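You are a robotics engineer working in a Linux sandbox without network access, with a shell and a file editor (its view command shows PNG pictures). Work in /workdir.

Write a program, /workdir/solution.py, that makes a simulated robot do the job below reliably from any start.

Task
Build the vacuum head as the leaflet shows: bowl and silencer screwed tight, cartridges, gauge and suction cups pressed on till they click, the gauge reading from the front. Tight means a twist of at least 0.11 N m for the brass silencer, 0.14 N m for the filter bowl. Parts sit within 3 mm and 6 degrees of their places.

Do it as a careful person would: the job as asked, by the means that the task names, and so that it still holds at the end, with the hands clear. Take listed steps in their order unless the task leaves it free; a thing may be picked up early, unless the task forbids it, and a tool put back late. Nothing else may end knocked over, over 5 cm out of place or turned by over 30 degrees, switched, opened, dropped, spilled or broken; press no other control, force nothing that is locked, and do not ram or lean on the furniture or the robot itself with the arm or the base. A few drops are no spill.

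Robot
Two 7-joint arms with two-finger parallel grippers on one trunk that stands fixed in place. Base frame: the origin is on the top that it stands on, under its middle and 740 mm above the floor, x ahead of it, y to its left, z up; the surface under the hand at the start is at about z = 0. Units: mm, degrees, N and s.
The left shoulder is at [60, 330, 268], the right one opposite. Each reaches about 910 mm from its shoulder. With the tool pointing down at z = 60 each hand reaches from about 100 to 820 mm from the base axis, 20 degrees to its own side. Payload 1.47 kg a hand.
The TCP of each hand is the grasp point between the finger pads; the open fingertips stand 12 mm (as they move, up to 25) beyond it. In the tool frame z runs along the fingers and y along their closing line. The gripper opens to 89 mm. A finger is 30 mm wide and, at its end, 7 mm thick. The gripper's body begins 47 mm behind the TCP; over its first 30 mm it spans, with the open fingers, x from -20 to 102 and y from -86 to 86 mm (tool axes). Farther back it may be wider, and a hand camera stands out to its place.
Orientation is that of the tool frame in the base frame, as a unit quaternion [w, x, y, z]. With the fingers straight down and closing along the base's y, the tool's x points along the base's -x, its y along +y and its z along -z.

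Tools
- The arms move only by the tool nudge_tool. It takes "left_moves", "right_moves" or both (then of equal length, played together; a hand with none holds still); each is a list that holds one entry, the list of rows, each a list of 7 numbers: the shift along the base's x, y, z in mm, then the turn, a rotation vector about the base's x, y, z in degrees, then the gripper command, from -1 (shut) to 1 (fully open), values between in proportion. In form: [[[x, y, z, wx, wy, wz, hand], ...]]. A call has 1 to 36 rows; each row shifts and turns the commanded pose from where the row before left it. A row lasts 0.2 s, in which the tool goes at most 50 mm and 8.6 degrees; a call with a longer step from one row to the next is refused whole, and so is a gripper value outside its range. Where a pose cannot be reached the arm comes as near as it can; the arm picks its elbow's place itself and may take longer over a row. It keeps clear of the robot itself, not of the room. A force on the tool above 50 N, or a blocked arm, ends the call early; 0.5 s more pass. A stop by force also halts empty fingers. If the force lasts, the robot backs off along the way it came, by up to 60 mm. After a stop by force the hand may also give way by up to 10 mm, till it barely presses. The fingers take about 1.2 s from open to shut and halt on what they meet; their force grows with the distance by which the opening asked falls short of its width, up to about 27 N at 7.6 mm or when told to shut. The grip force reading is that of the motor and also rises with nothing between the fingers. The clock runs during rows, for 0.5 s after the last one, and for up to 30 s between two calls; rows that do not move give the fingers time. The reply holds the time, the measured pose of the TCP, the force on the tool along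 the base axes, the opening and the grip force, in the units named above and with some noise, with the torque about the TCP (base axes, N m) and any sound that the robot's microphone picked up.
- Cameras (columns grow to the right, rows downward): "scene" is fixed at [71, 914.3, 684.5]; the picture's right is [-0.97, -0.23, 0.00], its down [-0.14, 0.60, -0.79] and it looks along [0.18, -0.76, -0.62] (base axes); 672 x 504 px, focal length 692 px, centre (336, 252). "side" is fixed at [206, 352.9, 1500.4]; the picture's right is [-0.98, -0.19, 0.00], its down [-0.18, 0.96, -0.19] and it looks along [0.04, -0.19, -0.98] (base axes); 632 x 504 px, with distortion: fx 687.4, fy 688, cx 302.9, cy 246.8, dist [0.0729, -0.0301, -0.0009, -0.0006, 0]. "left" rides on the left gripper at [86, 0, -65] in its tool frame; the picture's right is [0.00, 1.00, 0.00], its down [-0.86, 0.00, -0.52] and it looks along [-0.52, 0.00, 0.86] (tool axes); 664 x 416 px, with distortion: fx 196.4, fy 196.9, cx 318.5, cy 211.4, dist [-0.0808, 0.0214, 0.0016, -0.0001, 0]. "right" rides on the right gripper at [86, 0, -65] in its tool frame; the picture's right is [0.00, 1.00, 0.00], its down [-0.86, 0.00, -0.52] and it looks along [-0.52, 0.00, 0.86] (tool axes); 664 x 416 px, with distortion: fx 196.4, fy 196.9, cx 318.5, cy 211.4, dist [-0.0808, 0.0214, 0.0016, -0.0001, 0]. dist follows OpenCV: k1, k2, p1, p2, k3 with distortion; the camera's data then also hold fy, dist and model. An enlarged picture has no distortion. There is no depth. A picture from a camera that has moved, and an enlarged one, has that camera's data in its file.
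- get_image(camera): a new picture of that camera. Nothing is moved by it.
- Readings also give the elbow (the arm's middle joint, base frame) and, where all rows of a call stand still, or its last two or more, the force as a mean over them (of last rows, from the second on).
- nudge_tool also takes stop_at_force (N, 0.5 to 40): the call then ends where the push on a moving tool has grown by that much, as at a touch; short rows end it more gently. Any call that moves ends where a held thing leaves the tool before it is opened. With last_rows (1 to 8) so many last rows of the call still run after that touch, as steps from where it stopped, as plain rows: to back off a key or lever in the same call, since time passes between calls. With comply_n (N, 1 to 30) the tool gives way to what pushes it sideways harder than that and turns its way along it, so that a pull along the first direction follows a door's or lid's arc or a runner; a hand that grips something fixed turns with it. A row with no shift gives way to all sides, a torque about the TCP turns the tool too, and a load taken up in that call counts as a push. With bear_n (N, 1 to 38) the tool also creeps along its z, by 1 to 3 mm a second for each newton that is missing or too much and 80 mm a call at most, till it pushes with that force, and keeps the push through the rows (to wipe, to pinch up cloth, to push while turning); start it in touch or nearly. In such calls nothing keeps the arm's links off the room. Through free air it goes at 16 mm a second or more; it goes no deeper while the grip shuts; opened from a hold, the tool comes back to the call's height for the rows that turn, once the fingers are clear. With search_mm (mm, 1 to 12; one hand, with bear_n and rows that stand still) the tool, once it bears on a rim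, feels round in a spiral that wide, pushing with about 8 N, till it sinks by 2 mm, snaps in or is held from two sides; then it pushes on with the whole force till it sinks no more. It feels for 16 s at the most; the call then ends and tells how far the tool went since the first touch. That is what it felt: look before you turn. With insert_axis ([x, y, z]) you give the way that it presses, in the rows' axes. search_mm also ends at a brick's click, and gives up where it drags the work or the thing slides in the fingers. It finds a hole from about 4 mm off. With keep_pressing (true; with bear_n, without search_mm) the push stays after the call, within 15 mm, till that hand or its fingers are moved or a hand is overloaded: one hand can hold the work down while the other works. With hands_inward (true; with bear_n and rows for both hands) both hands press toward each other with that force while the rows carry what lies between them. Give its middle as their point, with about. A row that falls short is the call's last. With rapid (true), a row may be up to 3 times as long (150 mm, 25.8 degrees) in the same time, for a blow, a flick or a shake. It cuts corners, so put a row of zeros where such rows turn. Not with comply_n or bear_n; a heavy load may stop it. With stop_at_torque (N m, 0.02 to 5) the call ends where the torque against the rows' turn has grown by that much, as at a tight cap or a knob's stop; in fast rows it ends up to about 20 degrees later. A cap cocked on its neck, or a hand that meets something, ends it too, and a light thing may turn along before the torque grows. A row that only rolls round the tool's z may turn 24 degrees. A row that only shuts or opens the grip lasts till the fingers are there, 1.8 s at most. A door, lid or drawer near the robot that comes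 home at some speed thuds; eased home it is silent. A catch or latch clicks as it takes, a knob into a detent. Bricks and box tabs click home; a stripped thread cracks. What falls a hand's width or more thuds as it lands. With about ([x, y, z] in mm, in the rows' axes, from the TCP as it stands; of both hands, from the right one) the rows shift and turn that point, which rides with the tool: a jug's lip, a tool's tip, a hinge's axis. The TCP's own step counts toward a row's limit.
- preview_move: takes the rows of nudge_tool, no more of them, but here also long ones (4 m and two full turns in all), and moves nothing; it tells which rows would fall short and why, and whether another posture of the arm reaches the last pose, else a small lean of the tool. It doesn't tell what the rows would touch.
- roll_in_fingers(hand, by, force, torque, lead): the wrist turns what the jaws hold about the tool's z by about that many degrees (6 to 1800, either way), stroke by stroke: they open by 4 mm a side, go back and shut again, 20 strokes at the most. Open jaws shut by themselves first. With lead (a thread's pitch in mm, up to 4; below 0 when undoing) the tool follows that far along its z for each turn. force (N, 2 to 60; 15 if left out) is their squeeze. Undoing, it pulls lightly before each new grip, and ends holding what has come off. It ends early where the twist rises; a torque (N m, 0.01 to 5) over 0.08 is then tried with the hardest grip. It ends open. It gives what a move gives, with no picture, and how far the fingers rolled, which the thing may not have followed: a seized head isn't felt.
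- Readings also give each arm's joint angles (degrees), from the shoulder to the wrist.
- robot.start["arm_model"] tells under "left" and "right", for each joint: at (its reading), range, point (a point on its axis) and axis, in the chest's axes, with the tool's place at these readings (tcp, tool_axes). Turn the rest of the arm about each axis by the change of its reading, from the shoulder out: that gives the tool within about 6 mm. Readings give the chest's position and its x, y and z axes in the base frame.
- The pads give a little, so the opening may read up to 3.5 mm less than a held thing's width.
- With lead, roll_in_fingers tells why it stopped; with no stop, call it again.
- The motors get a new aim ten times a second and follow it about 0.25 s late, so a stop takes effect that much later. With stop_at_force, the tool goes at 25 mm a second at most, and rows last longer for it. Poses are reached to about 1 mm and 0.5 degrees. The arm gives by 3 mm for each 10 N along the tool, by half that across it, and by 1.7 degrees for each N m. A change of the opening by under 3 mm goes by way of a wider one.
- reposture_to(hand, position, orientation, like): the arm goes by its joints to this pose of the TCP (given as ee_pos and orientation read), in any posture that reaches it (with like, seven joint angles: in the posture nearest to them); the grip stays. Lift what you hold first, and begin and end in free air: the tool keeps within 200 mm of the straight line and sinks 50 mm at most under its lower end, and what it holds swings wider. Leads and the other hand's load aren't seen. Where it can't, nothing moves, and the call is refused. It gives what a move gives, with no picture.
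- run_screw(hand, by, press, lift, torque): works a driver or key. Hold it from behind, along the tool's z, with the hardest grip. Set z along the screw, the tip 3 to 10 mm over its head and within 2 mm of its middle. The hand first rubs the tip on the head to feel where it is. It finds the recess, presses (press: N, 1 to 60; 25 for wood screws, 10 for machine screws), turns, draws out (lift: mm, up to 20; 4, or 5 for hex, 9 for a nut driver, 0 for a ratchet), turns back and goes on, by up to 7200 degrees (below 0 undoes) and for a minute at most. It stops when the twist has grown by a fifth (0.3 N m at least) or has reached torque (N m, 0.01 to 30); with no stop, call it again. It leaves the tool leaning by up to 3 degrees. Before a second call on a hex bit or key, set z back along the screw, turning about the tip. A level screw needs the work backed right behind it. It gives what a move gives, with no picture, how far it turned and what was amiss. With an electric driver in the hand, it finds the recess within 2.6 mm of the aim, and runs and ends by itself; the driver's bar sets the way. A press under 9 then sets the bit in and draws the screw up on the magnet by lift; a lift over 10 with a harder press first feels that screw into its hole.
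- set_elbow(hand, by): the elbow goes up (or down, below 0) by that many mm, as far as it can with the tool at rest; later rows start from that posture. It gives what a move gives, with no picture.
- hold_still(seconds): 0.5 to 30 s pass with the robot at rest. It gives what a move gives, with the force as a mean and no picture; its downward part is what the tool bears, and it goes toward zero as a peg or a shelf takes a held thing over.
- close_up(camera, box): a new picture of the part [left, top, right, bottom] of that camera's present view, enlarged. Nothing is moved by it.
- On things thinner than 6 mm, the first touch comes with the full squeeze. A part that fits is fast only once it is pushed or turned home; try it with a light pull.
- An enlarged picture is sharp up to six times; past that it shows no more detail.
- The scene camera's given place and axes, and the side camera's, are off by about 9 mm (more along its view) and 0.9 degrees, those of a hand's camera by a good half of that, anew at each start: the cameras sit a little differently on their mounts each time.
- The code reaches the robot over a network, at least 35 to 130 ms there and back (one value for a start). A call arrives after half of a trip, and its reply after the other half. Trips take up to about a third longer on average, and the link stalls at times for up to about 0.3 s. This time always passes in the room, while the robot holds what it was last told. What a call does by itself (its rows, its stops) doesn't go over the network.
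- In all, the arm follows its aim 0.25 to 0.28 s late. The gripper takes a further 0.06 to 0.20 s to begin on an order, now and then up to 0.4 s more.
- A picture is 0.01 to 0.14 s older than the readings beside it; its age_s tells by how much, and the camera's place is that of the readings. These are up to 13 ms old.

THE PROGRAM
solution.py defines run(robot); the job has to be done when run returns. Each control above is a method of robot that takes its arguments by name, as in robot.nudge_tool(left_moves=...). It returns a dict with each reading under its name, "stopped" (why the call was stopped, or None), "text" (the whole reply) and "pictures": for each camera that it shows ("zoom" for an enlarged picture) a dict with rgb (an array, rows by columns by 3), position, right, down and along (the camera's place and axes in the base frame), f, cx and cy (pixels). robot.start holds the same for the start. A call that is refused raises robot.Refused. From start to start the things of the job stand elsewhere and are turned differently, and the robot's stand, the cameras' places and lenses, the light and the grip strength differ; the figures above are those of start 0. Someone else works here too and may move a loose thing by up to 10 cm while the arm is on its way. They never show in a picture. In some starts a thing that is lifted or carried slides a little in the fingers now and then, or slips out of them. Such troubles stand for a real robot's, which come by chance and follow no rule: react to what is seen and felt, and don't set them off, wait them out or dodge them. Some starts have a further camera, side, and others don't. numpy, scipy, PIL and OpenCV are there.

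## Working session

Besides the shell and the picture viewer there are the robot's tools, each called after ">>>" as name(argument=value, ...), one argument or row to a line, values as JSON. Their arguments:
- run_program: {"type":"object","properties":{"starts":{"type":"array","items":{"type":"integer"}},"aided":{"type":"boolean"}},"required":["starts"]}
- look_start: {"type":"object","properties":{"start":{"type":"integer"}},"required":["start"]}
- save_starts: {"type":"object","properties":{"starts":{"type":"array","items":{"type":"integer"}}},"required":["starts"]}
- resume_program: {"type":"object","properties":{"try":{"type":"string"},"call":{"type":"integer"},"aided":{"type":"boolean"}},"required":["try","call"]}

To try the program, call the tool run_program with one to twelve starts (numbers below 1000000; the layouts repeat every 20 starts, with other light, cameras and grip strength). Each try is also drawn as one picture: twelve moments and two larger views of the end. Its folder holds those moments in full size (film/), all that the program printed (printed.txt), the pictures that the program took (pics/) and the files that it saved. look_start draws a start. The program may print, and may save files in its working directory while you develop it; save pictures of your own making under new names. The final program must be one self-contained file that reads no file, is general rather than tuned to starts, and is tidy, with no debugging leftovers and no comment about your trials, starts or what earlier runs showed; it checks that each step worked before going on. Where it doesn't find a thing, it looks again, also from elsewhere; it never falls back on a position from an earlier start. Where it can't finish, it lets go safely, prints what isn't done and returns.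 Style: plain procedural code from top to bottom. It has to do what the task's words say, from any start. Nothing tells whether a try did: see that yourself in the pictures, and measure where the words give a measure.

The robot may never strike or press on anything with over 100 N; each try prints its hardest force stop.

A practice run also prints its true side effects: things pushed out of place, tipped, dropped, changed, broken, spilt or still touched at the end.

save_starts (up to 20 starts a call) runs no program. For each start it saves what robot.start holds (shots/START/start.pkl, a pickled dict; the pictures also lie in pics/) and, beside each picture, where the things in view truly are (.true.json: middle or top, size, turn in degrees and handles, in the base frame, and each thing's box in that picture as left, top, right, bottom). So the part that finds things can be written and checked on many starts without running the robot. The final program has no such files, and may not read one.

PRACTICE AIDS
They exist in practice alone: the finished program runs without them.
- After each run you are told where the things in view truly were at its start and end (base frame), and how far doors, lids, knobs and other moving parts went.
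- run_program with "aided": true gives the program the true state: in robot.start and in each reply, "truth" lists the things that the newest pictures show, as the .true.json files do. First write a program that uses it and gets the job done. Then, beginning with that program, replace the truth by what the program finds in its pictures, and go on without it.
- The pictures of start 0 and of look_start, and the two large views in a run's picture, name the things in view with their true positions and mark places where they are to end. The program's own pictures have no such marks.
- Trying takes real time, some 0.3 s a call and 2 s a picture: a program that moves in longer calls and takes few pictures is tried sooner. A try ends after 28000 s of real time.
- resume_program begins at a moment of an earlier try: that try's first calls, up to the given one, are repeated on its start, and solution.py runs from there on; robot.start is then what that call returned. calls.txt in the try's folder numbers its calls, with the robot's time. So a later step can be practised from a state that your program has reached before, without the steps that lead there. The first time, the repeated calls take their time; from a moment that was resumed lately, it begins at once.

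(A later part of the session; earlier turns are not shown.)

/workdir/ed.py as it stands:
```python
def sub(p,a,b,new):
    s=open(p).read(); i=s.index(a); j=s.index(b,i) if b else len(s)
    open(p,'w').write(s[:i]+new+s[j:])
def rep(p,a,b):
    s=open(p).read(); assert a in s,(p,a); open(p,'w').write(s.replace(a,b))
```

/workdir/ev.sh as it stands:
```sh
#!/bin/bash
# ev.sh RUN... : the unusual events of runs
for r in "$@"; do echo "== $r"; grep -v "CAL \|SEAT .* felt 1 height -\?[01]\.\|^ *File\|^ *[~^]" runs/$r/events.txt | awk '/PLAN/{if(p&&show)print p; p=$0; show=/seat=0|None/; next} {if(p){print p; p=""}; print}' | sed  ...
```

>>> run_program(
  starts=[1,2,5,6,10,13,14,16,17,18,19,8],
  aided=true,
)

```text
start 1: the program ran to its end; ended at 880 s after 376 calls; force stops 0; side effects: none; picture: runs/011_start1/film.png
truly, at the start (base frame, mm): filter element middle [264.0, 178.0, 18.0], turned 165.0 degrees; orange buffer sleeve middle [251.0, 329.0, 20.0], turned 51.0 degrees; orange buffer sleeve middle [412.0, 406.0, 20.0], turned -141.0 degrees; orange buffer sleeve middle [280.0, 89.0, 20.0], turned -3.0 degrees; orange buffer sleeve middle [369.0, 535.0, 20.0], turned 9.0 degrees; tie bar middle [129.0, 177.0, 6.0], turned 20.0 degrees; tie bar middle [124.0, -45.0, 6.0], turned 96.0 degrees; ejector cartridge middle [223.0, 178.0, 26.0], turned -90.0 degrees; ejector cartridge middle [223.0, 130.0, 26.0], turned -90.0 degrees; brass silencer middle [223.0, 82.0, 34.0], turned -90.0 degrees; vacuum gauge middle [223.0, 26.0, 27.0], turned -90.0 degrees; filter bowl middle [447.0, 501.0, 22.0], turned 176.0 degrees; blue suction cup middle [368.0, -155.0, 21.0], turned 141.0 degrees; blue suction cup middle [318.0,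 -230.0, 21.0], turned -58.0 degrees; blue suction cup middle [441.0, -144.0, 21.0], turned -91.0 degrees; blue suction cup middle [409.0, -230.0, 21.0], turned 107.0 degrees
truly, at the end (base frame, mm): filter element middle [398.0, 145.0, 68.0], turned 172.0 degrees; orange buffer sleeve middle [405.0, 235.0, 70.0], turned 52.0 degrees; orange buffer sleeve middle [331.0, -35.0, 70.0], turned -144.0 degrees; orange buffer sleeve middle [331.0, 235.0, 70.0], turned 3.0 degrees; orange buffer sleeve middle [405.0, -35.0, 70.0], turned 15.0 degrees; tie bar middle [368.0, -35.0, 96.0], turned 90.0 degrees; tie bar middle [368.0, 234.0, 96.0], turned 90.0 degrees; ejector cartridge middle [336.0, 168.0, 52.0], turned -76.0 degrees; ejector cartridge middle [336.0, 104.0, 51.0], turned -93.0 degrees; brass silencer middle [402.0, 65.0, 64.0], turned -88.0 degrees; vacuum gauge middle [338.0, 36.0, 55.0], turned -89.0 degrees; filter bowl middle [398.0, 145.0, 72.0], turned 122.0 degrees; blue suction cup middle [331.0, 235.0, 124.0], turned 136.0 degrees; blue suction cup middle [405.0, -35.0, 124.0], turned -56.0 degrees; blue suction cup middle [405.0, 235.0, 124.0], turned -90.0 degrees; blue suction cup middle [331.0, -35.0, 124.0], turned 107.0 degrees
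real 1074 sim 880 retries 0 |  880 #376 v77 the vacuum head is built

start 2: the program ran to its end; ended at 1184 s after 561 calls; force stops 0; side effects: none; picture: runs/011_start2/film.png
truly, at the start (base frame, mm): filter element middle [513.0, 576.0, 18.0], turned 149.0 degrees; orange buffer sleeve middle [473.0, 439.0, 20.0], turned -170.0 degrees; orange buffer sleeve middle [578.0, 595.0, 20.0], turned -140.0 degrees; orange buffer sleeve middle [286.0, 348.0, 20.0], turned 13.0 degrees; orange buffer sleeve middle [489.0, 375.0, 20.0], turned -154.0 degrees; tie bar middle [121.0, 548.0, 6.0], turned 31.0 degrees; tie bar middle [481.0, 192.0, 6.0], turned 17.0 degrees; ejector cartridge middle [240.0, 362.0, 26.0], turned -166.0 degrees; ejector cartridge middle [223.0, 280.0, 26.0], turned -90.0 degrees; brass silencer middle [223.0, 232.0, 34.0], turned -90.0 degrees; vacuum gauge middle [223.0, 176.0, 27.0], turned -90.0 degrees; filter bowl middle [448.0, 541.0, 22.0], turned 48.0 degrees; blue suction cup middle [223.0, 29.0, 21.0], turned -110.0 degrees; blue suction cup middle [270.0, -65.0, 21.0], turned -61.0 degrees; blue suction cup middle [385.0, 5.0, 21.0], turned -60.0 degrees; blue suction cup middle [565.0, -49.0, 21.0], turned -78.0 degrees
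truly, at the end (base frame, mm): filter element middle [398.0, 295.0, 68.0], turned 151.0 degrees; orange buffer sleeve middle [405.0, 115.0, 70.0], turned -167.0 degrees; orange buffer sleeve middle [331.0, 385.0, 70.0], turned -135.0 degrees; orange buffer sleeve middle [405.0, 385.0, 70.0], turned 14.0 degrees; orange buffer sleeve middle [331.0, 115.0, 70.0], turned -153.0 degrees; tie bar middle [368.0, 385.0, 96.0], turned -90.0 degrees; tie bar middle [368.0, 115.0, 96.0], turned -90.0 degrees; ejector cartridge middle [336.0, 254.0, 51.0], turned 165.0 degrees; ejector cartridge middle [336.0, 318.0, 51.0], turned -112.0 degrees; brass silencer middle [402.0, 215.0, 64.0], turned -87.0 degrees; vacuum gauge middle [338.0, 186.0, 55.0], turned -90.0 degrees; filter bowl middle [398.0, 295.0, 72.0], turned 50.0 degrees; blue suction cup middle [405.0, 385.0, 124.0], turned -105.0 degrees; blue suction cup middle [331.0, 385.0, 124.0], turned -59.0 degrees; blue suction cup middle [475.0, 4.0, 21.0], turned -148.0 degrees; blue suction cup middle [405.0, 115.0, 124.0], turned -76.0 degrees
real 1394 sim 1184 retries 2 | 1184 #561 v128 not done: suction cup

start 5: the program ran to its end; ended at 892 s after 360 calls; force stops 0; side effects: none; picture: runs/011_start5/film.png
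truly, at the start (base frame, mm): filter element middle [170.0, -13.0, 18.0], turned 147.0 degrees; orange buffer sleeve middle [459.0, 171.0, 20.0], turned -113.0 degrees; orange buffer sleeve middle [292.0, 237.0, 20.0], turned 62.0 degrees; orange buffer sleeve middle [247.0, 161.0, 20.0], turned -176.0 degrees; orange buffer sleeve middle [336.0, 70.0, 20.0], turned 43.0 degrees; tie bar middle [516.0, 180.0, 6.0], turned 13.0 degrees; tie bar middle [207.0, -331.0, 6.0], turned -109.0 degrees; ejector cartridge middle [273.0, 28.0, 26.0], turned -90.0 degrees; ejector cartridge middle [273.0, -20.0, 26.0], turned -90.0 degrees; brass silencer middle [273.0, -68.0, 34.0], turned -90.0 degrees; vacuum gauge middle [252.0, -225.0, 23.0], turned 139.0 degrees; filter bowl middle [408.0, 288.0, 22.0], turned -62.0 degrees; blue suction cup middle [420.0, -283.0, 21.0], turned -74.0 degrees; blue suction cup middle [420.0, -417.0, 21.0], turned -83.0 degrees; blue suction cup middle [512.0, -296.0, 21.0], turned 126.0 degrees; blue suction cup middle [540.0, -403.0, 21.0], turned -83.0 degrees
truly, at the end (base frame, mm): filter element middle [448.0, -5.0, 68.0], turned 147.0 degrees; orange buffer sleeve middle [381.0, -185.0, 70.0], turned -110.0 degrees; orange buffer sleeve middle [381.0, 85.0, 70.0], turned 64.0 degrees; orange buffer sleeve middle [455.0, -185.0, 70.0], turned 179.0 degrees; orange buffer sleeve middle [455.0, 85.0, 70.0], turned 10.0 degrees; tie bar middle [418.0, 85.0, 96.0], turned 90.0 degrees; tie bar middle [418.0, -185.0, 96.0], turned -90.0 degrees; ejector cartridge middle [386.0, 18.0, 51.0], turned -68.0 degrees; ejector cartridge middle [386.0, -46.0, 51.0], turned -98.0 degrees; brass silencer middle [452.0, -85.0, 64.0], turned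 -87.0 degrees; vacuum gauge middle [388.0, -114.0, 55.0], turned -90.0 degrees; filter bowl middle [448.0, -5.0, 72.0], turned -59.0 degrees; blue suction cup middle [455.0, 85.0, 124.0], turned -71.0 degrees; blue suction cup middle [455.0, -185.0, 124.0], turned -82.0 degrees; blue suction cup middle [381.0, 85.0, 124.0], turned 131.0 degrees; blue suction cup middle [381.0, -185.0, 124.0], turned -89.0 degrees
real 1099 sim 892 retries 0 |  892 #360 v77 the vacuum head is built

start 6: the program ran to its end; ended at 942 s after 405 calls; force stops 0; side effects: none; picture: runs/011_start6/film.png
truly, at the start (base frame, mm): filter element middle [477.0, 129.0, 18.0], turned 108.0 degrees; orange buffer sleeve middle [284.0, 39.0, 20.0], turned -33.0 degrees; orange buffer sleeve middle [410.0, 293.0, 20.0], turned -136.0 degrees; orange buffer sleeve middle [537.0, 318.0, 20.0], turned -161.0 degrees; orange buffer sleeve middle [317.0, 207.0, 20.0], turned 68.0 degrees; tie bar middle [198.0, 238.0, 6.0], turned 114.0 degrees; tie bar middle [119.0, -61.0, 6.0], turned -72.0 degrees; ejector cartridge middle [223.0, 28.0, 26.0], turned -90.0 degrees; ejector cartridge middle [223.0, -20.0, 26.0], turned -90.0 degrees; brass silencer middle [223.0, -68.0, 34.0], turned -90.0 degrees; vacuum gauge middle [193.0, -183.0, 23.0], turned -127.0 degrees; filter bowl middle [417.0, 190.0, 22.0], turned -93.0 degrees; blue suction cup middle [322.0, -289.0, 21.0], turned -84.0 degrees; blue suction cup middle [301.0, -402.0, 21.0], turned -177.0 degrees; blue suction cup middle [397.0, -282.0, 21.0], turned -87.0 degrees; blue suction cup middle [544.0, -320.0, 21.0], turned -69.0 degrees
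truly, at the end (base frame, mm): filter element middle [398.0, -5.0, 68.0], turned 109.0 degrees; orange buffer sleeve middle [405.0, 85.0, 70.0], turned 8.0 degrees; orange buffer sleeve middle [405.0, -185.0, 70.0], turned -134.0 degrees; orange buffer sleeve middle [331.0, 85.0, 70.0], turned -163.0 degrees; orange buffer sleeve middle [331.0, -185.0, 70.0], turned 67.0 degrees; tie bar middle [368.0, -185.0, 96.0], turned -90.0 degrees; tie bar middle [368.0, 85.0, 96.0], turned 89.0 degrees; ejector cartridge middle [336.0, 18.0, 52.0], turned -74.0 degrees; ejector cartridge middle [336.0, -46.0, 52.0], turned -97.0 degrees; brass silencer middle [402.0, -85.0, 64.0], turned -87.0 degrees; vacuum gauge middle [338.0, -114.0, 55.0], turned -88.0 degrees; filter bowl middle [398.0, -5.0, 72.0], turned -97.0 degrees; blue suction cup middle [405.0, -185.0, 124.0], turned -86.0 degrees; blue suction cup middle [331.0, -185.0, 124.0], turned 175.0 degrees; blue suction cup middle [405.0, 85.0, 124.0], turned -86.0 degrees; blue suction cup middle [331.0, 85.0, 124.0], turned -70.0 degrees
real 1178 sim 942 retries 0 |  942 #405 v82 the vacuum head is built

start 10: the program ran to its end; ended at 1049 s after 473 calls; force stops 0; side effects: none; picture: runs/011_start10/film.png
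truly, at the start (base frame, mm): filter element middle [431.0, 298.0, 18.0], turned -148.0 degrees; orange buffer sleeve middle [564.0, 348.0, 20.0], turned 112.0 degrees; orange buffer sleeve middle [544.0, -68.0, 20.0], turned -107.0 degrees; orange buffer sleeve middle [536.0, 51.0, 20.0], turned 117.0 degrees; orange buffer sleeve middle [362.0, 402.0, 20.0], turned 47.0 degrees; tie bar middle [198.0, -64.0, 6.0], turned 170.0 degrees; tie bar middle [301.0, -278.0, 6.0], turned -43.0 degrees; ejector cartridge middle [273.0, 78.0, 26.0], turned -90.0 degrees; ejector cartridge middle [273.0, 30.0, 26.0], turned -90.0 degrees; brass silencer middle [273.0, -18.0, 34.0], turned -90.0 degrees; vacuum gauge middle [273.0, -74.0, 27.0], turned -90.0 degrees; filter bowl middle [508.0, 118.0, 22.0], turned 96.0 degrees; blue suction cup middle [425.0, -239.0, 21.0], turned -100.0 degrees; blue suction cup middle [400.0, -312.0, 21.0], turned -94.0 degrees; blue suction cup middle [559.0, -231.0, 21.0], turned -107.0 degrees; blue suction cup middle [569.0, -325.0, 21.0], turned -113.0 degrees
truly, at the end (base frame, mm): filter element middle [448.0, 45.0, 68.0], turned -135.0 degrees; orange buffer sleeve middle [455.0, 135.0, 70.0], turned 114.0 degrees; orange buffer sleeve middle [381.0, -135.0, 70.0], turned -105.0 degrees; orange buffer sleeve middle [455.0, -135.0, 70.0], turned 118.0 degrees; orange buffer sleeve middle [381.0, 135.0, 70.0], turned 53.0 degrees; tie bar middle [418.0, 135.0, 96.0], turned -90.0 degrees; tie bar middle [418.0, -135.0, 96.0], turned -90.0 degrees; ejector cartridge middle [386.0, 68.0, 51.0], turned -72.0 degrees; ejector cartridge middle [386.0, 4.0, 52.0], turned -101.0 degrees; brass silencer middle [452.0, -35.0, 64.0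], turned -87.0 degrees; vacuum gauge middle [388.0, -64.0, 55.0], turned -90.0 degrees; filter bowl middle [448.0, 45.0, 72.0], turned 66.0 degrees; blue suction cup middle [455.0, 135.0, 124.0], turned -95.0 degrees; blue suction cup middle [455.0, -135.0, 124.0], turned -88.0 degrees; blue suction cup middle [381.0, 135.0, 124.0], turned -111.0 degrees; blue suction cup middle [381.0, -135.0, 124.0], turned -166.0 degrees
real 1258 sim 1049 retries 4 | 1049 #473 v101 the vacuum head is built

start 13: the program ran to its end; ended at 1005 s after 430 calls; force stops 0; side effects: none; picture: runs/011_start13/film.png
truly, at the start (base frame, mm): filter element middle [227.0, 233.0, 18.0], turned -113.0 degrees; orange buffer sleeve middle [529.0, 380.0, 20.0], turned -149.0 degrees; orange buffer sleeve middle [306.0, 145.0, 20.0], turned 165.0 degrees; orange buffer sleeve middle [356.0, 184.0, 20.0], turned -166.0 degrees; orange buffer sleeve middle [480.0, 149.0, 20.0], turned -124.0 degrees; tie bar middle [359.0, 303.0, 6.0], turned -171.0 degrees; tie bar middle [172.0, -95.0, 6.0], turned 31.0 degrees; ejector cartridge middle [202.0, 113.0, 22.0], turned -127.0 degrees; ejector cartridge middle [273.0, -20.0, 26.0], turned -90.0 degrees; brass silencer middle [273.0, -68.0, 34.0], turned -90.0 degrees; vacuum gauge middle [273.0, -124.0, 27.0], turned -90.0 degrees; filter bowl middle [486.0, 313.0, 22.0], turned 137.0 degrees; blue suction cup middle [304.0, -289.0, 21.0], turned -93.0 degrees; blue suction cup middle [387.0, -295.0, 21.0], turned -125.0 degrees; blue suction cup middle [531.0, -313.0, 21.0], turned -108.0 degrees; blue suction cup middle [551.0, -393.0, 21.0], turned -119.0 degrees
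truly, at the end (base frame, mm): filter element middle [448.0, -5.0, 68.0], turned -118.0 degrees; orange buffer sleeve middle [455.0, 85.0, 70.0], turned -147.0 degrees; orange buffer sleeve middle [381.0, -185.0, 70.0], turned 160.0 degrees; orange buffer sleeve middle [381.0, 85.0, 70.0], turned -168.0 degrees; orange buffer sleeve middle [455.0, -185.0, 70.0], turned -119.0 degrees; tie bar middle [418.0, 84.0, 96.0], turned 90.0 degrees; tie bar middle [418.0, -185.0, 96.0], turned 90.0 degrees; ejector cartridge middle [386.0, 18.0, 52.0], turned -122.0 degrees; ejector cartridge middle [386.0, -46.0, 51.0], turned -90.0 degrees; brass silencer middle [452.0, -85.0, 64.0], turned -87.0 degrees; vacuum gauge middle [388.0, -114.0, 55.0], turned -90.0 degrees; filter bowl middle [448.0, -5.0, 72.0], turned 146.0 degrees; blue suction cup middle [381.0, -185.0, 124.0], turned -91.0 degrees; blue suction cup middle [455.0, 85.0, 124.0], turned -126.0 degrees; blue suction cup middle [455.0, -185.0, 124.0], turned -112.0 degrees; blue suction cup middle [381.0, 85.0, 124.0], turned -119.0 degrees
real 1203 sim 1005 retries 3 | 1005 #430 v85 the vacuum head is built

start 14: the program ran to its end; ended at 3421 s after 1698 calls; force stops 0; side effects: none; picture: runs/011_start14/film.png
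truly, at the start (base frame, mm): filter element middle [228.0, 254.0, 18.0], turned -36.0 degrees; orange buffer sleeve middle [298.0, 527.0, 20.0], turned 133.0 degrees; orange buffer sleeve middle [393.0, 326.0, 20.0], turned 131.0 degrees; orange buffer sleeve middle [211.0, 311.0, 20.0], turned 164.0 degrees; orange buffer sleeve middle [456.0, 440.0, 20.0], turned 92.0 degrees; tie bar middle [168.0, 138.0, 6.0], turned -162.0 degrees; tie bar middle [147.0, -21.0, 6.0], turned 131.0 degrees; ejector cartridge middle [279.0, 255.0, 10.0], turned 176.0 degrees; ejector cartridge middle [273.0, 130.0, 26.0], turned -90.0 degrees; brass silencer middle [273.0, 82.0, 34.0], turned -90.0 degrees; vacuum gauge middle [273.0, 26.0, 27.0], turned -90.0 degrees; filter bowl middle [474.0, 364.0, 22.0], turned -164.0 degrees; blue suction cup middle [301.0, -126.0, 21.0], turned -78.0 degrees; blue suction cup middle [333.0, -244.0, 21.0], turned -84.0 degrees; blue suction cup middle [403.0, -144.0, 21.0], turned -63.0 degrees; blue suction cup middle [423.0, -243.0, 21.0], turned -145.0 degrees
truly, at the end (base frame, mm): filter element middle [448.0, 145.0, 68.0], turned -35.0 degrees; orange buffer sleeve middle [381.0, 235.0, 70.0], turned 136.0 degrees; orange buffer sleeve middle [381.0, -35.0, 70.0], turned 137.0 degrees; orange buffer sleeve middle [455.0, 235.0, 70.0], turned 136.0 degrees; orange buffer sleeve middle [455.0, -35.0, 70.0], turned 90.0 degrees; tie bar middle [418.0, 235.0, 96.0], turned 90.0 degrees; tie bar middle [150.0, -35.0, 14.0], turned -82.0 degrees; ejector cartridge middle [386.0, 104.0, 51.0], turned 94.0 degrees; ejector cartridge middle [386.0, 168.0, 51.0], turned -73.0 degrees; brass silencer middle [452.0, 65.0, 64.0], turned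 -87.0 degrees; vacuum gauge middle [388.0, 36.0, 55.0], turned -90.0 degrees; filter bowl middle [448.0, 145.0, 72.0], turned -162.0 degrees; blue suction cup middle [301.0, -126.0, 21.0], turned -78.0 degrees; blue suction cup middle [333.0, -244.0, 21.0], turned -84.0 degrees; blue suction cup middle [403.0, -144.0, 21.0], turned -63.0 degrees; blue suction cup middle [423.0, -243.0, 21.0], turned -145.0 degrees
real 3417 sim 3421 retries 3 | 3421 #1698 v506 not done: tie bar, suction cup, suction cup, suction cup, suction cup

start 16: the program ran to its end; ended at 894 s after 374 calls; force stops 0; side effects: none; picture: runs/011_start16/film.png
truly, at the start (base frame, mm): filter element middle [262.0, 147.0, 18.0], turned -6.0 degrees; orange buffer sleeve middle [586.0, 202.0, 20.0], turned 165.0 degrees; orange buffer sleeve middle [205.0, 290.0, 20.0], turned 139.0 degrees; orange buffer sleeve middle [214.0, 116.0, 20.0], turned 147.0 degrees; orange buffer sleeve middle [534.0, 92.0, 20.0], turned -150.0 degrees; tie bar middle [331.0, 234.0, 6.0], turned -103.0 degrees; tie bar middle [442.0, -438.0, 6.0], turned -93.0 degrees; ejector cartridge middle [273.0, 28.0, 26.0], turned -90.0 degrees; ejector cartridge middle [273.0, -20.0, 26.0], turned -90.0 degrees; brass silencer middle [273.0, -68.0, 34.0], turned -90.0 degrees; vacuum gauge middle [273.0, -124.0, 27.0], turned -90.0 degrees; filter bowl middle [452.0, 192.0, 22.0], turned 69.0 degrees; blue suction cup middle [340.0, -325.0, 21.0], turned -112.0 degrees; blue suction cup middle [335.0, -399.0, 21.0], turned -81.0 degrees; blue suction cup middle [472.0, -315.0, 21.0], turned 2.0 degrees; blue suction cup middle [432.0, -375.0, 21.0], turned -100.0 degrees
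truly, at the end (base frame, mm): filter element middle [448.0, -5.0, 68.0], turned -3.0 degrees; orange buffer sleeve middle [455.0, -185.0, 70.0], turned 146.0 degrees; orange buffer sleeve middle [455.0, 85.0, 70.0], turned 138.0 degrees; orange buffer sleeve middle [381.0, 85.0, 70.0], turned 154.0 degrees; orange buffer sleeve middle [381.0, -185.0, 70.0], turned -148.0 degrees; tie bar middle [418.0, 85.0, 96.0], turned -90.0 degrees; tie bar middle [418.0, -185.0, 96.0], turned -89.0 degrees; ejector cartridge middle [386.0, 18.0, 51.0], turned -70.0 degrees; ejector cartridge middle [386.0, -46.0, 51.0], turned -88.0 degrees; brass silencer middle [452.0, -85.0, 64.0], turned -95.0 degrees; vacuum gauge middle [388.0, -114.0, 55.0], turned -90.0 degrees; filter bowl middle [448.0, -5.0, 72.0], turned 70.0 degrees; blue suction cup middle [381.0, -185.0, 124.0], turned -118.0 degrees; blue suction cup middle [455.0, -185.0, 124.0], turned -86.0 degrees; blue suction cup middle [381.0, 85.0, 124.0], turned 8.0 degrees; blue suction cup middle [455.0, 85.0, 124.0], turned -98.0 degrees
real 1131 sim 894 retries 0 |  894 #374 v77 the vacuum head is built

start 17: the program ran to its end; ended at 932 s after 363 calls; force stops 0; side effects: none; picture: runs/011_start17/film.png
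truly, at the start (base frame, mm): filter element middle [331.0, 55.0, 18.0], turned 34.0 degrees; orange buffer sleeve middle [483.0, 257.0, 20.0], turned 153.0 degrees; orange buffer sleeve middle [206.0, 154.0, 20.0], turned 122.0 degrees; orange buffer sleeve middle [304.0, 457.0, 20.0], turned -134.0 degrees; orange buffer sleeve middle [408.0, 391.0, 20.0], turned -159.0 degrees; tie bar middle [170.0, 66.0, 6.0], turned 156.0 degrees; tie bar middle [197.0, -145.0, 6.0], turned 70.0 degrees; ejector cartridge middle [273.0, 78.0, 26.0], turned -90.0 degrees; ejector cartridge middle [273.0, 30.0, 26.0], turned -90.0 degrees; brass silencer middle [273.0, -18.0, 34.0], turned -90.0 degrees; vacuum gauge middle [273.0, -74.0, 27.0], turned -90.0 degrees; filter bowl middle [460.0, 324.0, 22.0], turned -113.0 degrees; blue suction cup middle [398.0, -241.0, 21.0], turned -56.0 degrees; blue suction cup middle [279.0, -291.0, 21.0], turned -105.0 degrees; blue suction cup middle [550.0, -223.0, 21.0], turned -123.0 degrees; blue suction cup middle [403.0, -379.0, 21.0], turned 16.0 degrees
truly, at the end (base frame, mm): filter element middle [448.0, 45.0, 68.0], turned 28.0 degrees; orange buffer sleeve middle [381.0, -135.0, 70.0], turned 149.0 degrees; orange buffer sleeve middle [455.0, -135.0, 70.0], turned 113.0 degrees; orange buffer sleeve middle [455.0, 135.0, 70.0], turned -136.0 degrees; orange buffer sleeve middle [381.0, 135.0, 70.0], turned -162.0 degrees; tie bar middle [418.0, -135.0, 96.0], turned -90.0 degrees; tie bar middle [418.0, 135.0, 96.0], turned 90.0 degrees; ejector cartridge middle [386.0, 68.0, 51.0], turned -57.0 degrees; ejector cartridge middle [386.0, 4.0, 51.0], turned -96.0 degrees; brass silencer middle [452.0, -35.0, 64.0],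 turned -87.0 degrees; vacuum gauge middle [388.0, -64.0, 55.0], turned -90.0 degrees; filter bowl middle [448.0, 45.0, 72.0], turned -152.0 degrees; blue suction cup middle [455.0, 135.0, 124.0], turned -49.0 degrees; blue suction cup middle [381.0, -135.0, 124.0], turned -105.0 degrees; blue suction cup middle [381.0, 135.0, 124.0], turned -103.0 degrees; blue suction cup middle [455.0, -135.0, 124.0], turned 16.0 degrees
real 1128 sim 932 retries 0 |  932 #363 v77 the vacuum head is built

start 18: the program ran to its end; ended at 924 s after 422 calls; force stops 0; side effects: none; picture: runs/011_start18/film.png
truly, at the start (base frame, mm): filter element middle [516.0, 24.0, 18.0], turned -128.0 degrees; orange buffer sleeve middle [658.0, 355.0, 20.0], turned 135.0 degrees; orange buffer sleeve middle [420.0, 348.0, 20.0], turned 40.0 degrees; orange buffer sleeve middle [285.0, 343.0, 20.0], turned -41.0 degrees; orange buffer sleeve middle [187.0, 232.0, 20.0], turned -5.0 degrees; tie bar middle [172.0, 48.0, 6.0], turned 44.0 degrees; tie bar middle [298.0, -241.0, 6.0], turned -94.0 degrees; ejector cartridge middle [241.0, 235.0, 22.0], turned -73.0 degrees; ejector cartridge middle [273.0, 80.0, 26.0], turned -90.0 degrees; brass silencer middle [273.0, 32.0, 34.0], turned -90.0 degrees; vacuum gauge middle [273.0, -24.0, 27.0], turned -90.0 degrees; filter bowl middle [457.0, 447.0, 22.0], turned 152.0 degrees; blue suction cup middle [326.0, -180.0, 21.0], turned -157.0 degrees; blue suction cup middle [397.0, -230.0, 21.0], turned -61.0 degrees; blue suction cup middle [489.0, -208.0, 21.0], turned -65.0 degrees; blue suction cup middle [595.0, -276.0, 21.0], turned -94.0 degrees
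truly, at the end (base frame, mm): filter element middle [448.0, 95.0, 68.0], turned -96.0 degrees; orange buffer sleeve middle [455.0, -85.0, 70.0], turned 133.0 degrees; orange buffer sleeve middle [381.0, -85.0, 70.0], turned 47.0 degrees; orange buffer sleeve middle [381.0, 185.0, 70.0], turned -46.0 degrees; orange buffer sleeve middle [455.0, 185.0, 70.0], turned -11.0 degrees; tie bar middle [418.0, 185.0, 96.0], turned 90.0 degrees; tie bar middle [418.0, -85.0, 96.0], turned -90.0 degrees; ejector cartridge middle [386.0, 118.0, 51.0], turned -83.0 degrees; ejector cartridge middle [386.0, 53.0, 51.0], turned -89.0 degrees; brass silencer middle [452.0, 15.0, 64.0], turned -95.0 degrees; vacuum gauge middle [388.0, -14.0, 55.0], turned -90.0 degrees; filter bowl middle [448.0, 95.0, 72.0], turned 155.0 degrees; blue suction cup middle [455.0, 185.0, 124.0], turned -151.0 degrees; blue suction cup middle [381.0, 185.0, 124.0], turned -53.0 degrees; blue suction cup middle [455.0, -85.0, 124.0], turned -59.0 degrees; blue suction cup middle [381.0, -85.0, 124.0], turned -92.0 degrees
real 1157 sim 924 retries 0 |  924 #422 v77 the vacuum head is built

start 19: the program ran to its end; ended at 909 s after 424 calls; force stops 0; side effects: none; picture: runs/011_start19/film.png
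truly, at the start (base frame, mm): filter element middle [401.0, 238.0, 18.0], turned -160.0 degrees; orange buffer sleeve middle [573.0, 309.0, 20.0], turned -92.0 degrees; orange buffer sleeve middle [638.0, 209.0, 20.0], turned -170.0 degrees; orange buffer sleeve middle [553.0, 222.0, 20.0], turned 0.0 degrees; orange buffer sleeve middle [187.0, 213.0, 20.0], turned -178.0 degrees; tie bar middle [190.0, 85.0, 6.0], turned -144.0 degrees; tie bar middle [251.0, -270.0, 6.0], turned 96.0 degrees; ejector cartridge middle [273.0, 28.0, 26.0], turned -90.0 degrees; ejector cartridge middle [273.0, -20.0, 26.0], turned -90.0 degrees; brass silencer middle [273.0, -68.0, 34.0], turned -90.0 degrees; vacuum gauge middle [283.0, -159.0, 27.0], turned -10.0 degrees; filter bowl middle [492.0, 255.0, 22.0], turned -145.0 degrees; blue suction cup middle [371.0, -301.0, 21.0], turned -58.0 degrees; blue suction cup middle [321.0, -385.0, 21.0], turned -89.0 degrees; blue suction cup middle [500.0, -281.0, 21.0], turned -97.0 degrees; blue suction cup middle [500.0, -342.0, 21.0], turned -81.0 degrees
truly, at the end (base frame, mm): filter element middle [448.0, -5.0, 68.0], turned -156.0 degrees; orange buffer sleeve middle [381.0, 85.0, 70.0], turned -98.0 degrees; orange buffer sleeve middle [381.0, -185.0, 70.0], turned -164.0 degrees; orange buffer sleeve middle [455.0, -185.0, 70.0], turned 0.0 degrees; orange buffer sleeve middle [455.0, 85.0, 70.0], turned -180.0 degrees; tie bar middle [418.0, 85.0, 96.0], turned -89.0 degrees; tie bar middle [418.0, -185.0, 96.0], turned 90.0 degrees; ejector cartridge middle [386.0, 18.0, 51.0], turned -70.0 degrees; ejector cartridge middle [386.0, -46.0, 51.0], turned -92.0 degrees; brass silencer middle [452.0, -85.0, 64.0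], turned -105.0 degrees; vacuum gauge middle [388.0, -114.0, 55.0], turned -90.0 degrees; filter bowl middle [448.0, -5.0, 72.0], turned -142.0 degrees; blue suction cup middle [381.0, 85.0, 124.0], turned -59.0 degrees; blue suction cup middle [381.0, -185.0, 124.0], turned -89.0 degrees; blue suction cup middle [455.0, 85.0, 124.0], turned -95.0 degrees; blue suction cup middle [455.0, -185.0, 124.0], turned -81.0 degrees
real 1140 sim 909 retries 3 |  909 #424 v82 the vacuum head is built

start 8: the program ran to its end; ended at 915 s after 367 calls; force stops 0; side effects: none; picture: runs/011_start8/film.png
truly, at the start (base frame, mm): filter element middle [232.0, 349.0, 18.0], turned 141.0 degrees; orange buffer sleeve middle [515.0, 249.0, 20.0], turned 99.0 degrees; orange buffer sleeve middle [518.0, 200.0, 20.0], turned 100.0 degrees; orange buffer sleeve middle [541.0, -34.0, 20.0], turned 171.0 degrees; orange buffer sleeve middle [599.0, 262.0, 20.0], turned 0.0 degrees; tie bar middle [349.0, 268.0, 6.0], turned 66.0 degrees; tie bar middle [287.0, -396.0, 6.0], turned 100.0 degrees; ejector cartridge middle [273.0, 78.0, 26.0], turned -90.0 degrees; ejector cartridge middle [273.0, 30.0, 26.0], turned -90.0 degrees; brass silencer middle [273.0, -18.0, 34.0], turned -90.0 degrees; vacuum gauge middle [273.0, -74.0, 27.0], turned -90.0 degrees; filter bowl middle [484.0, 327.0, 22.0], turned -50.0 degrees; blue suction cup middle [286.0, -264.0, 21.0], turned -128.0 degrees; blue suction cup middle [367.0, -321.0, 21.0], turned -92.0 degrees; blue suction cup middle [524.0, -216.0, 21.0], turned -84.0 degrees; blue suction cup middle [419.0, -250.0, 21.0], turned 65.0 degrees
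truly, at the end (base frame, mm): filter element middle [448.0, 45.0, 68.0], turned 137.0 degrees; orange buffer sleeve middle [381.0, 135.0, 70.0], turned 106.0 degrees; orange buffer sleeve middle [455.0, -135.0, 70.0], turned 106.0 degrees; orange buffer sleeve middle [381.0, -135.0, 70.0], turned 170.0 degrees; orange buffer sleeve middle [455.0, 135.0, 70.0], turned -15.0 degrees; tie bar middle [418.0, 135.0, 96.0], turned 90.0 degrees; tie bar middle [418.0, -135.0, 96.0], turned 90.0 degrees; ejector cartridge middle [386.0, 68.0, 51.0], turned -74.0 degrees; ejector cartridge middle [386.0, 4.0, 51.0], turned -92.0 degrees; brass silencer middle [452.0, -35.0, 64.0], turned -95.0 degrees; vacuum gauge middle [388.0, -64.0, 55.0], turned -89.0 degrees; filter bowl middle [448.0, 45.0, 72.0], turned -48.0 degrees; blue suction cup middle [381.0, -135.0, 124.0], turned -123.0 degrees; blue suction cup middle [455.0, -135.0, 124.0], turned -91.0 degrees; blue suction cup middle [455.0, 135.0, 124.0], turned -80.0 degrees; blue suction cup middle [381.0, 135.0, 124.0], turned 65.0 degrees
real 1111 sim 915 retries 0 |  915 #367 v77 the vacuum head is built
```

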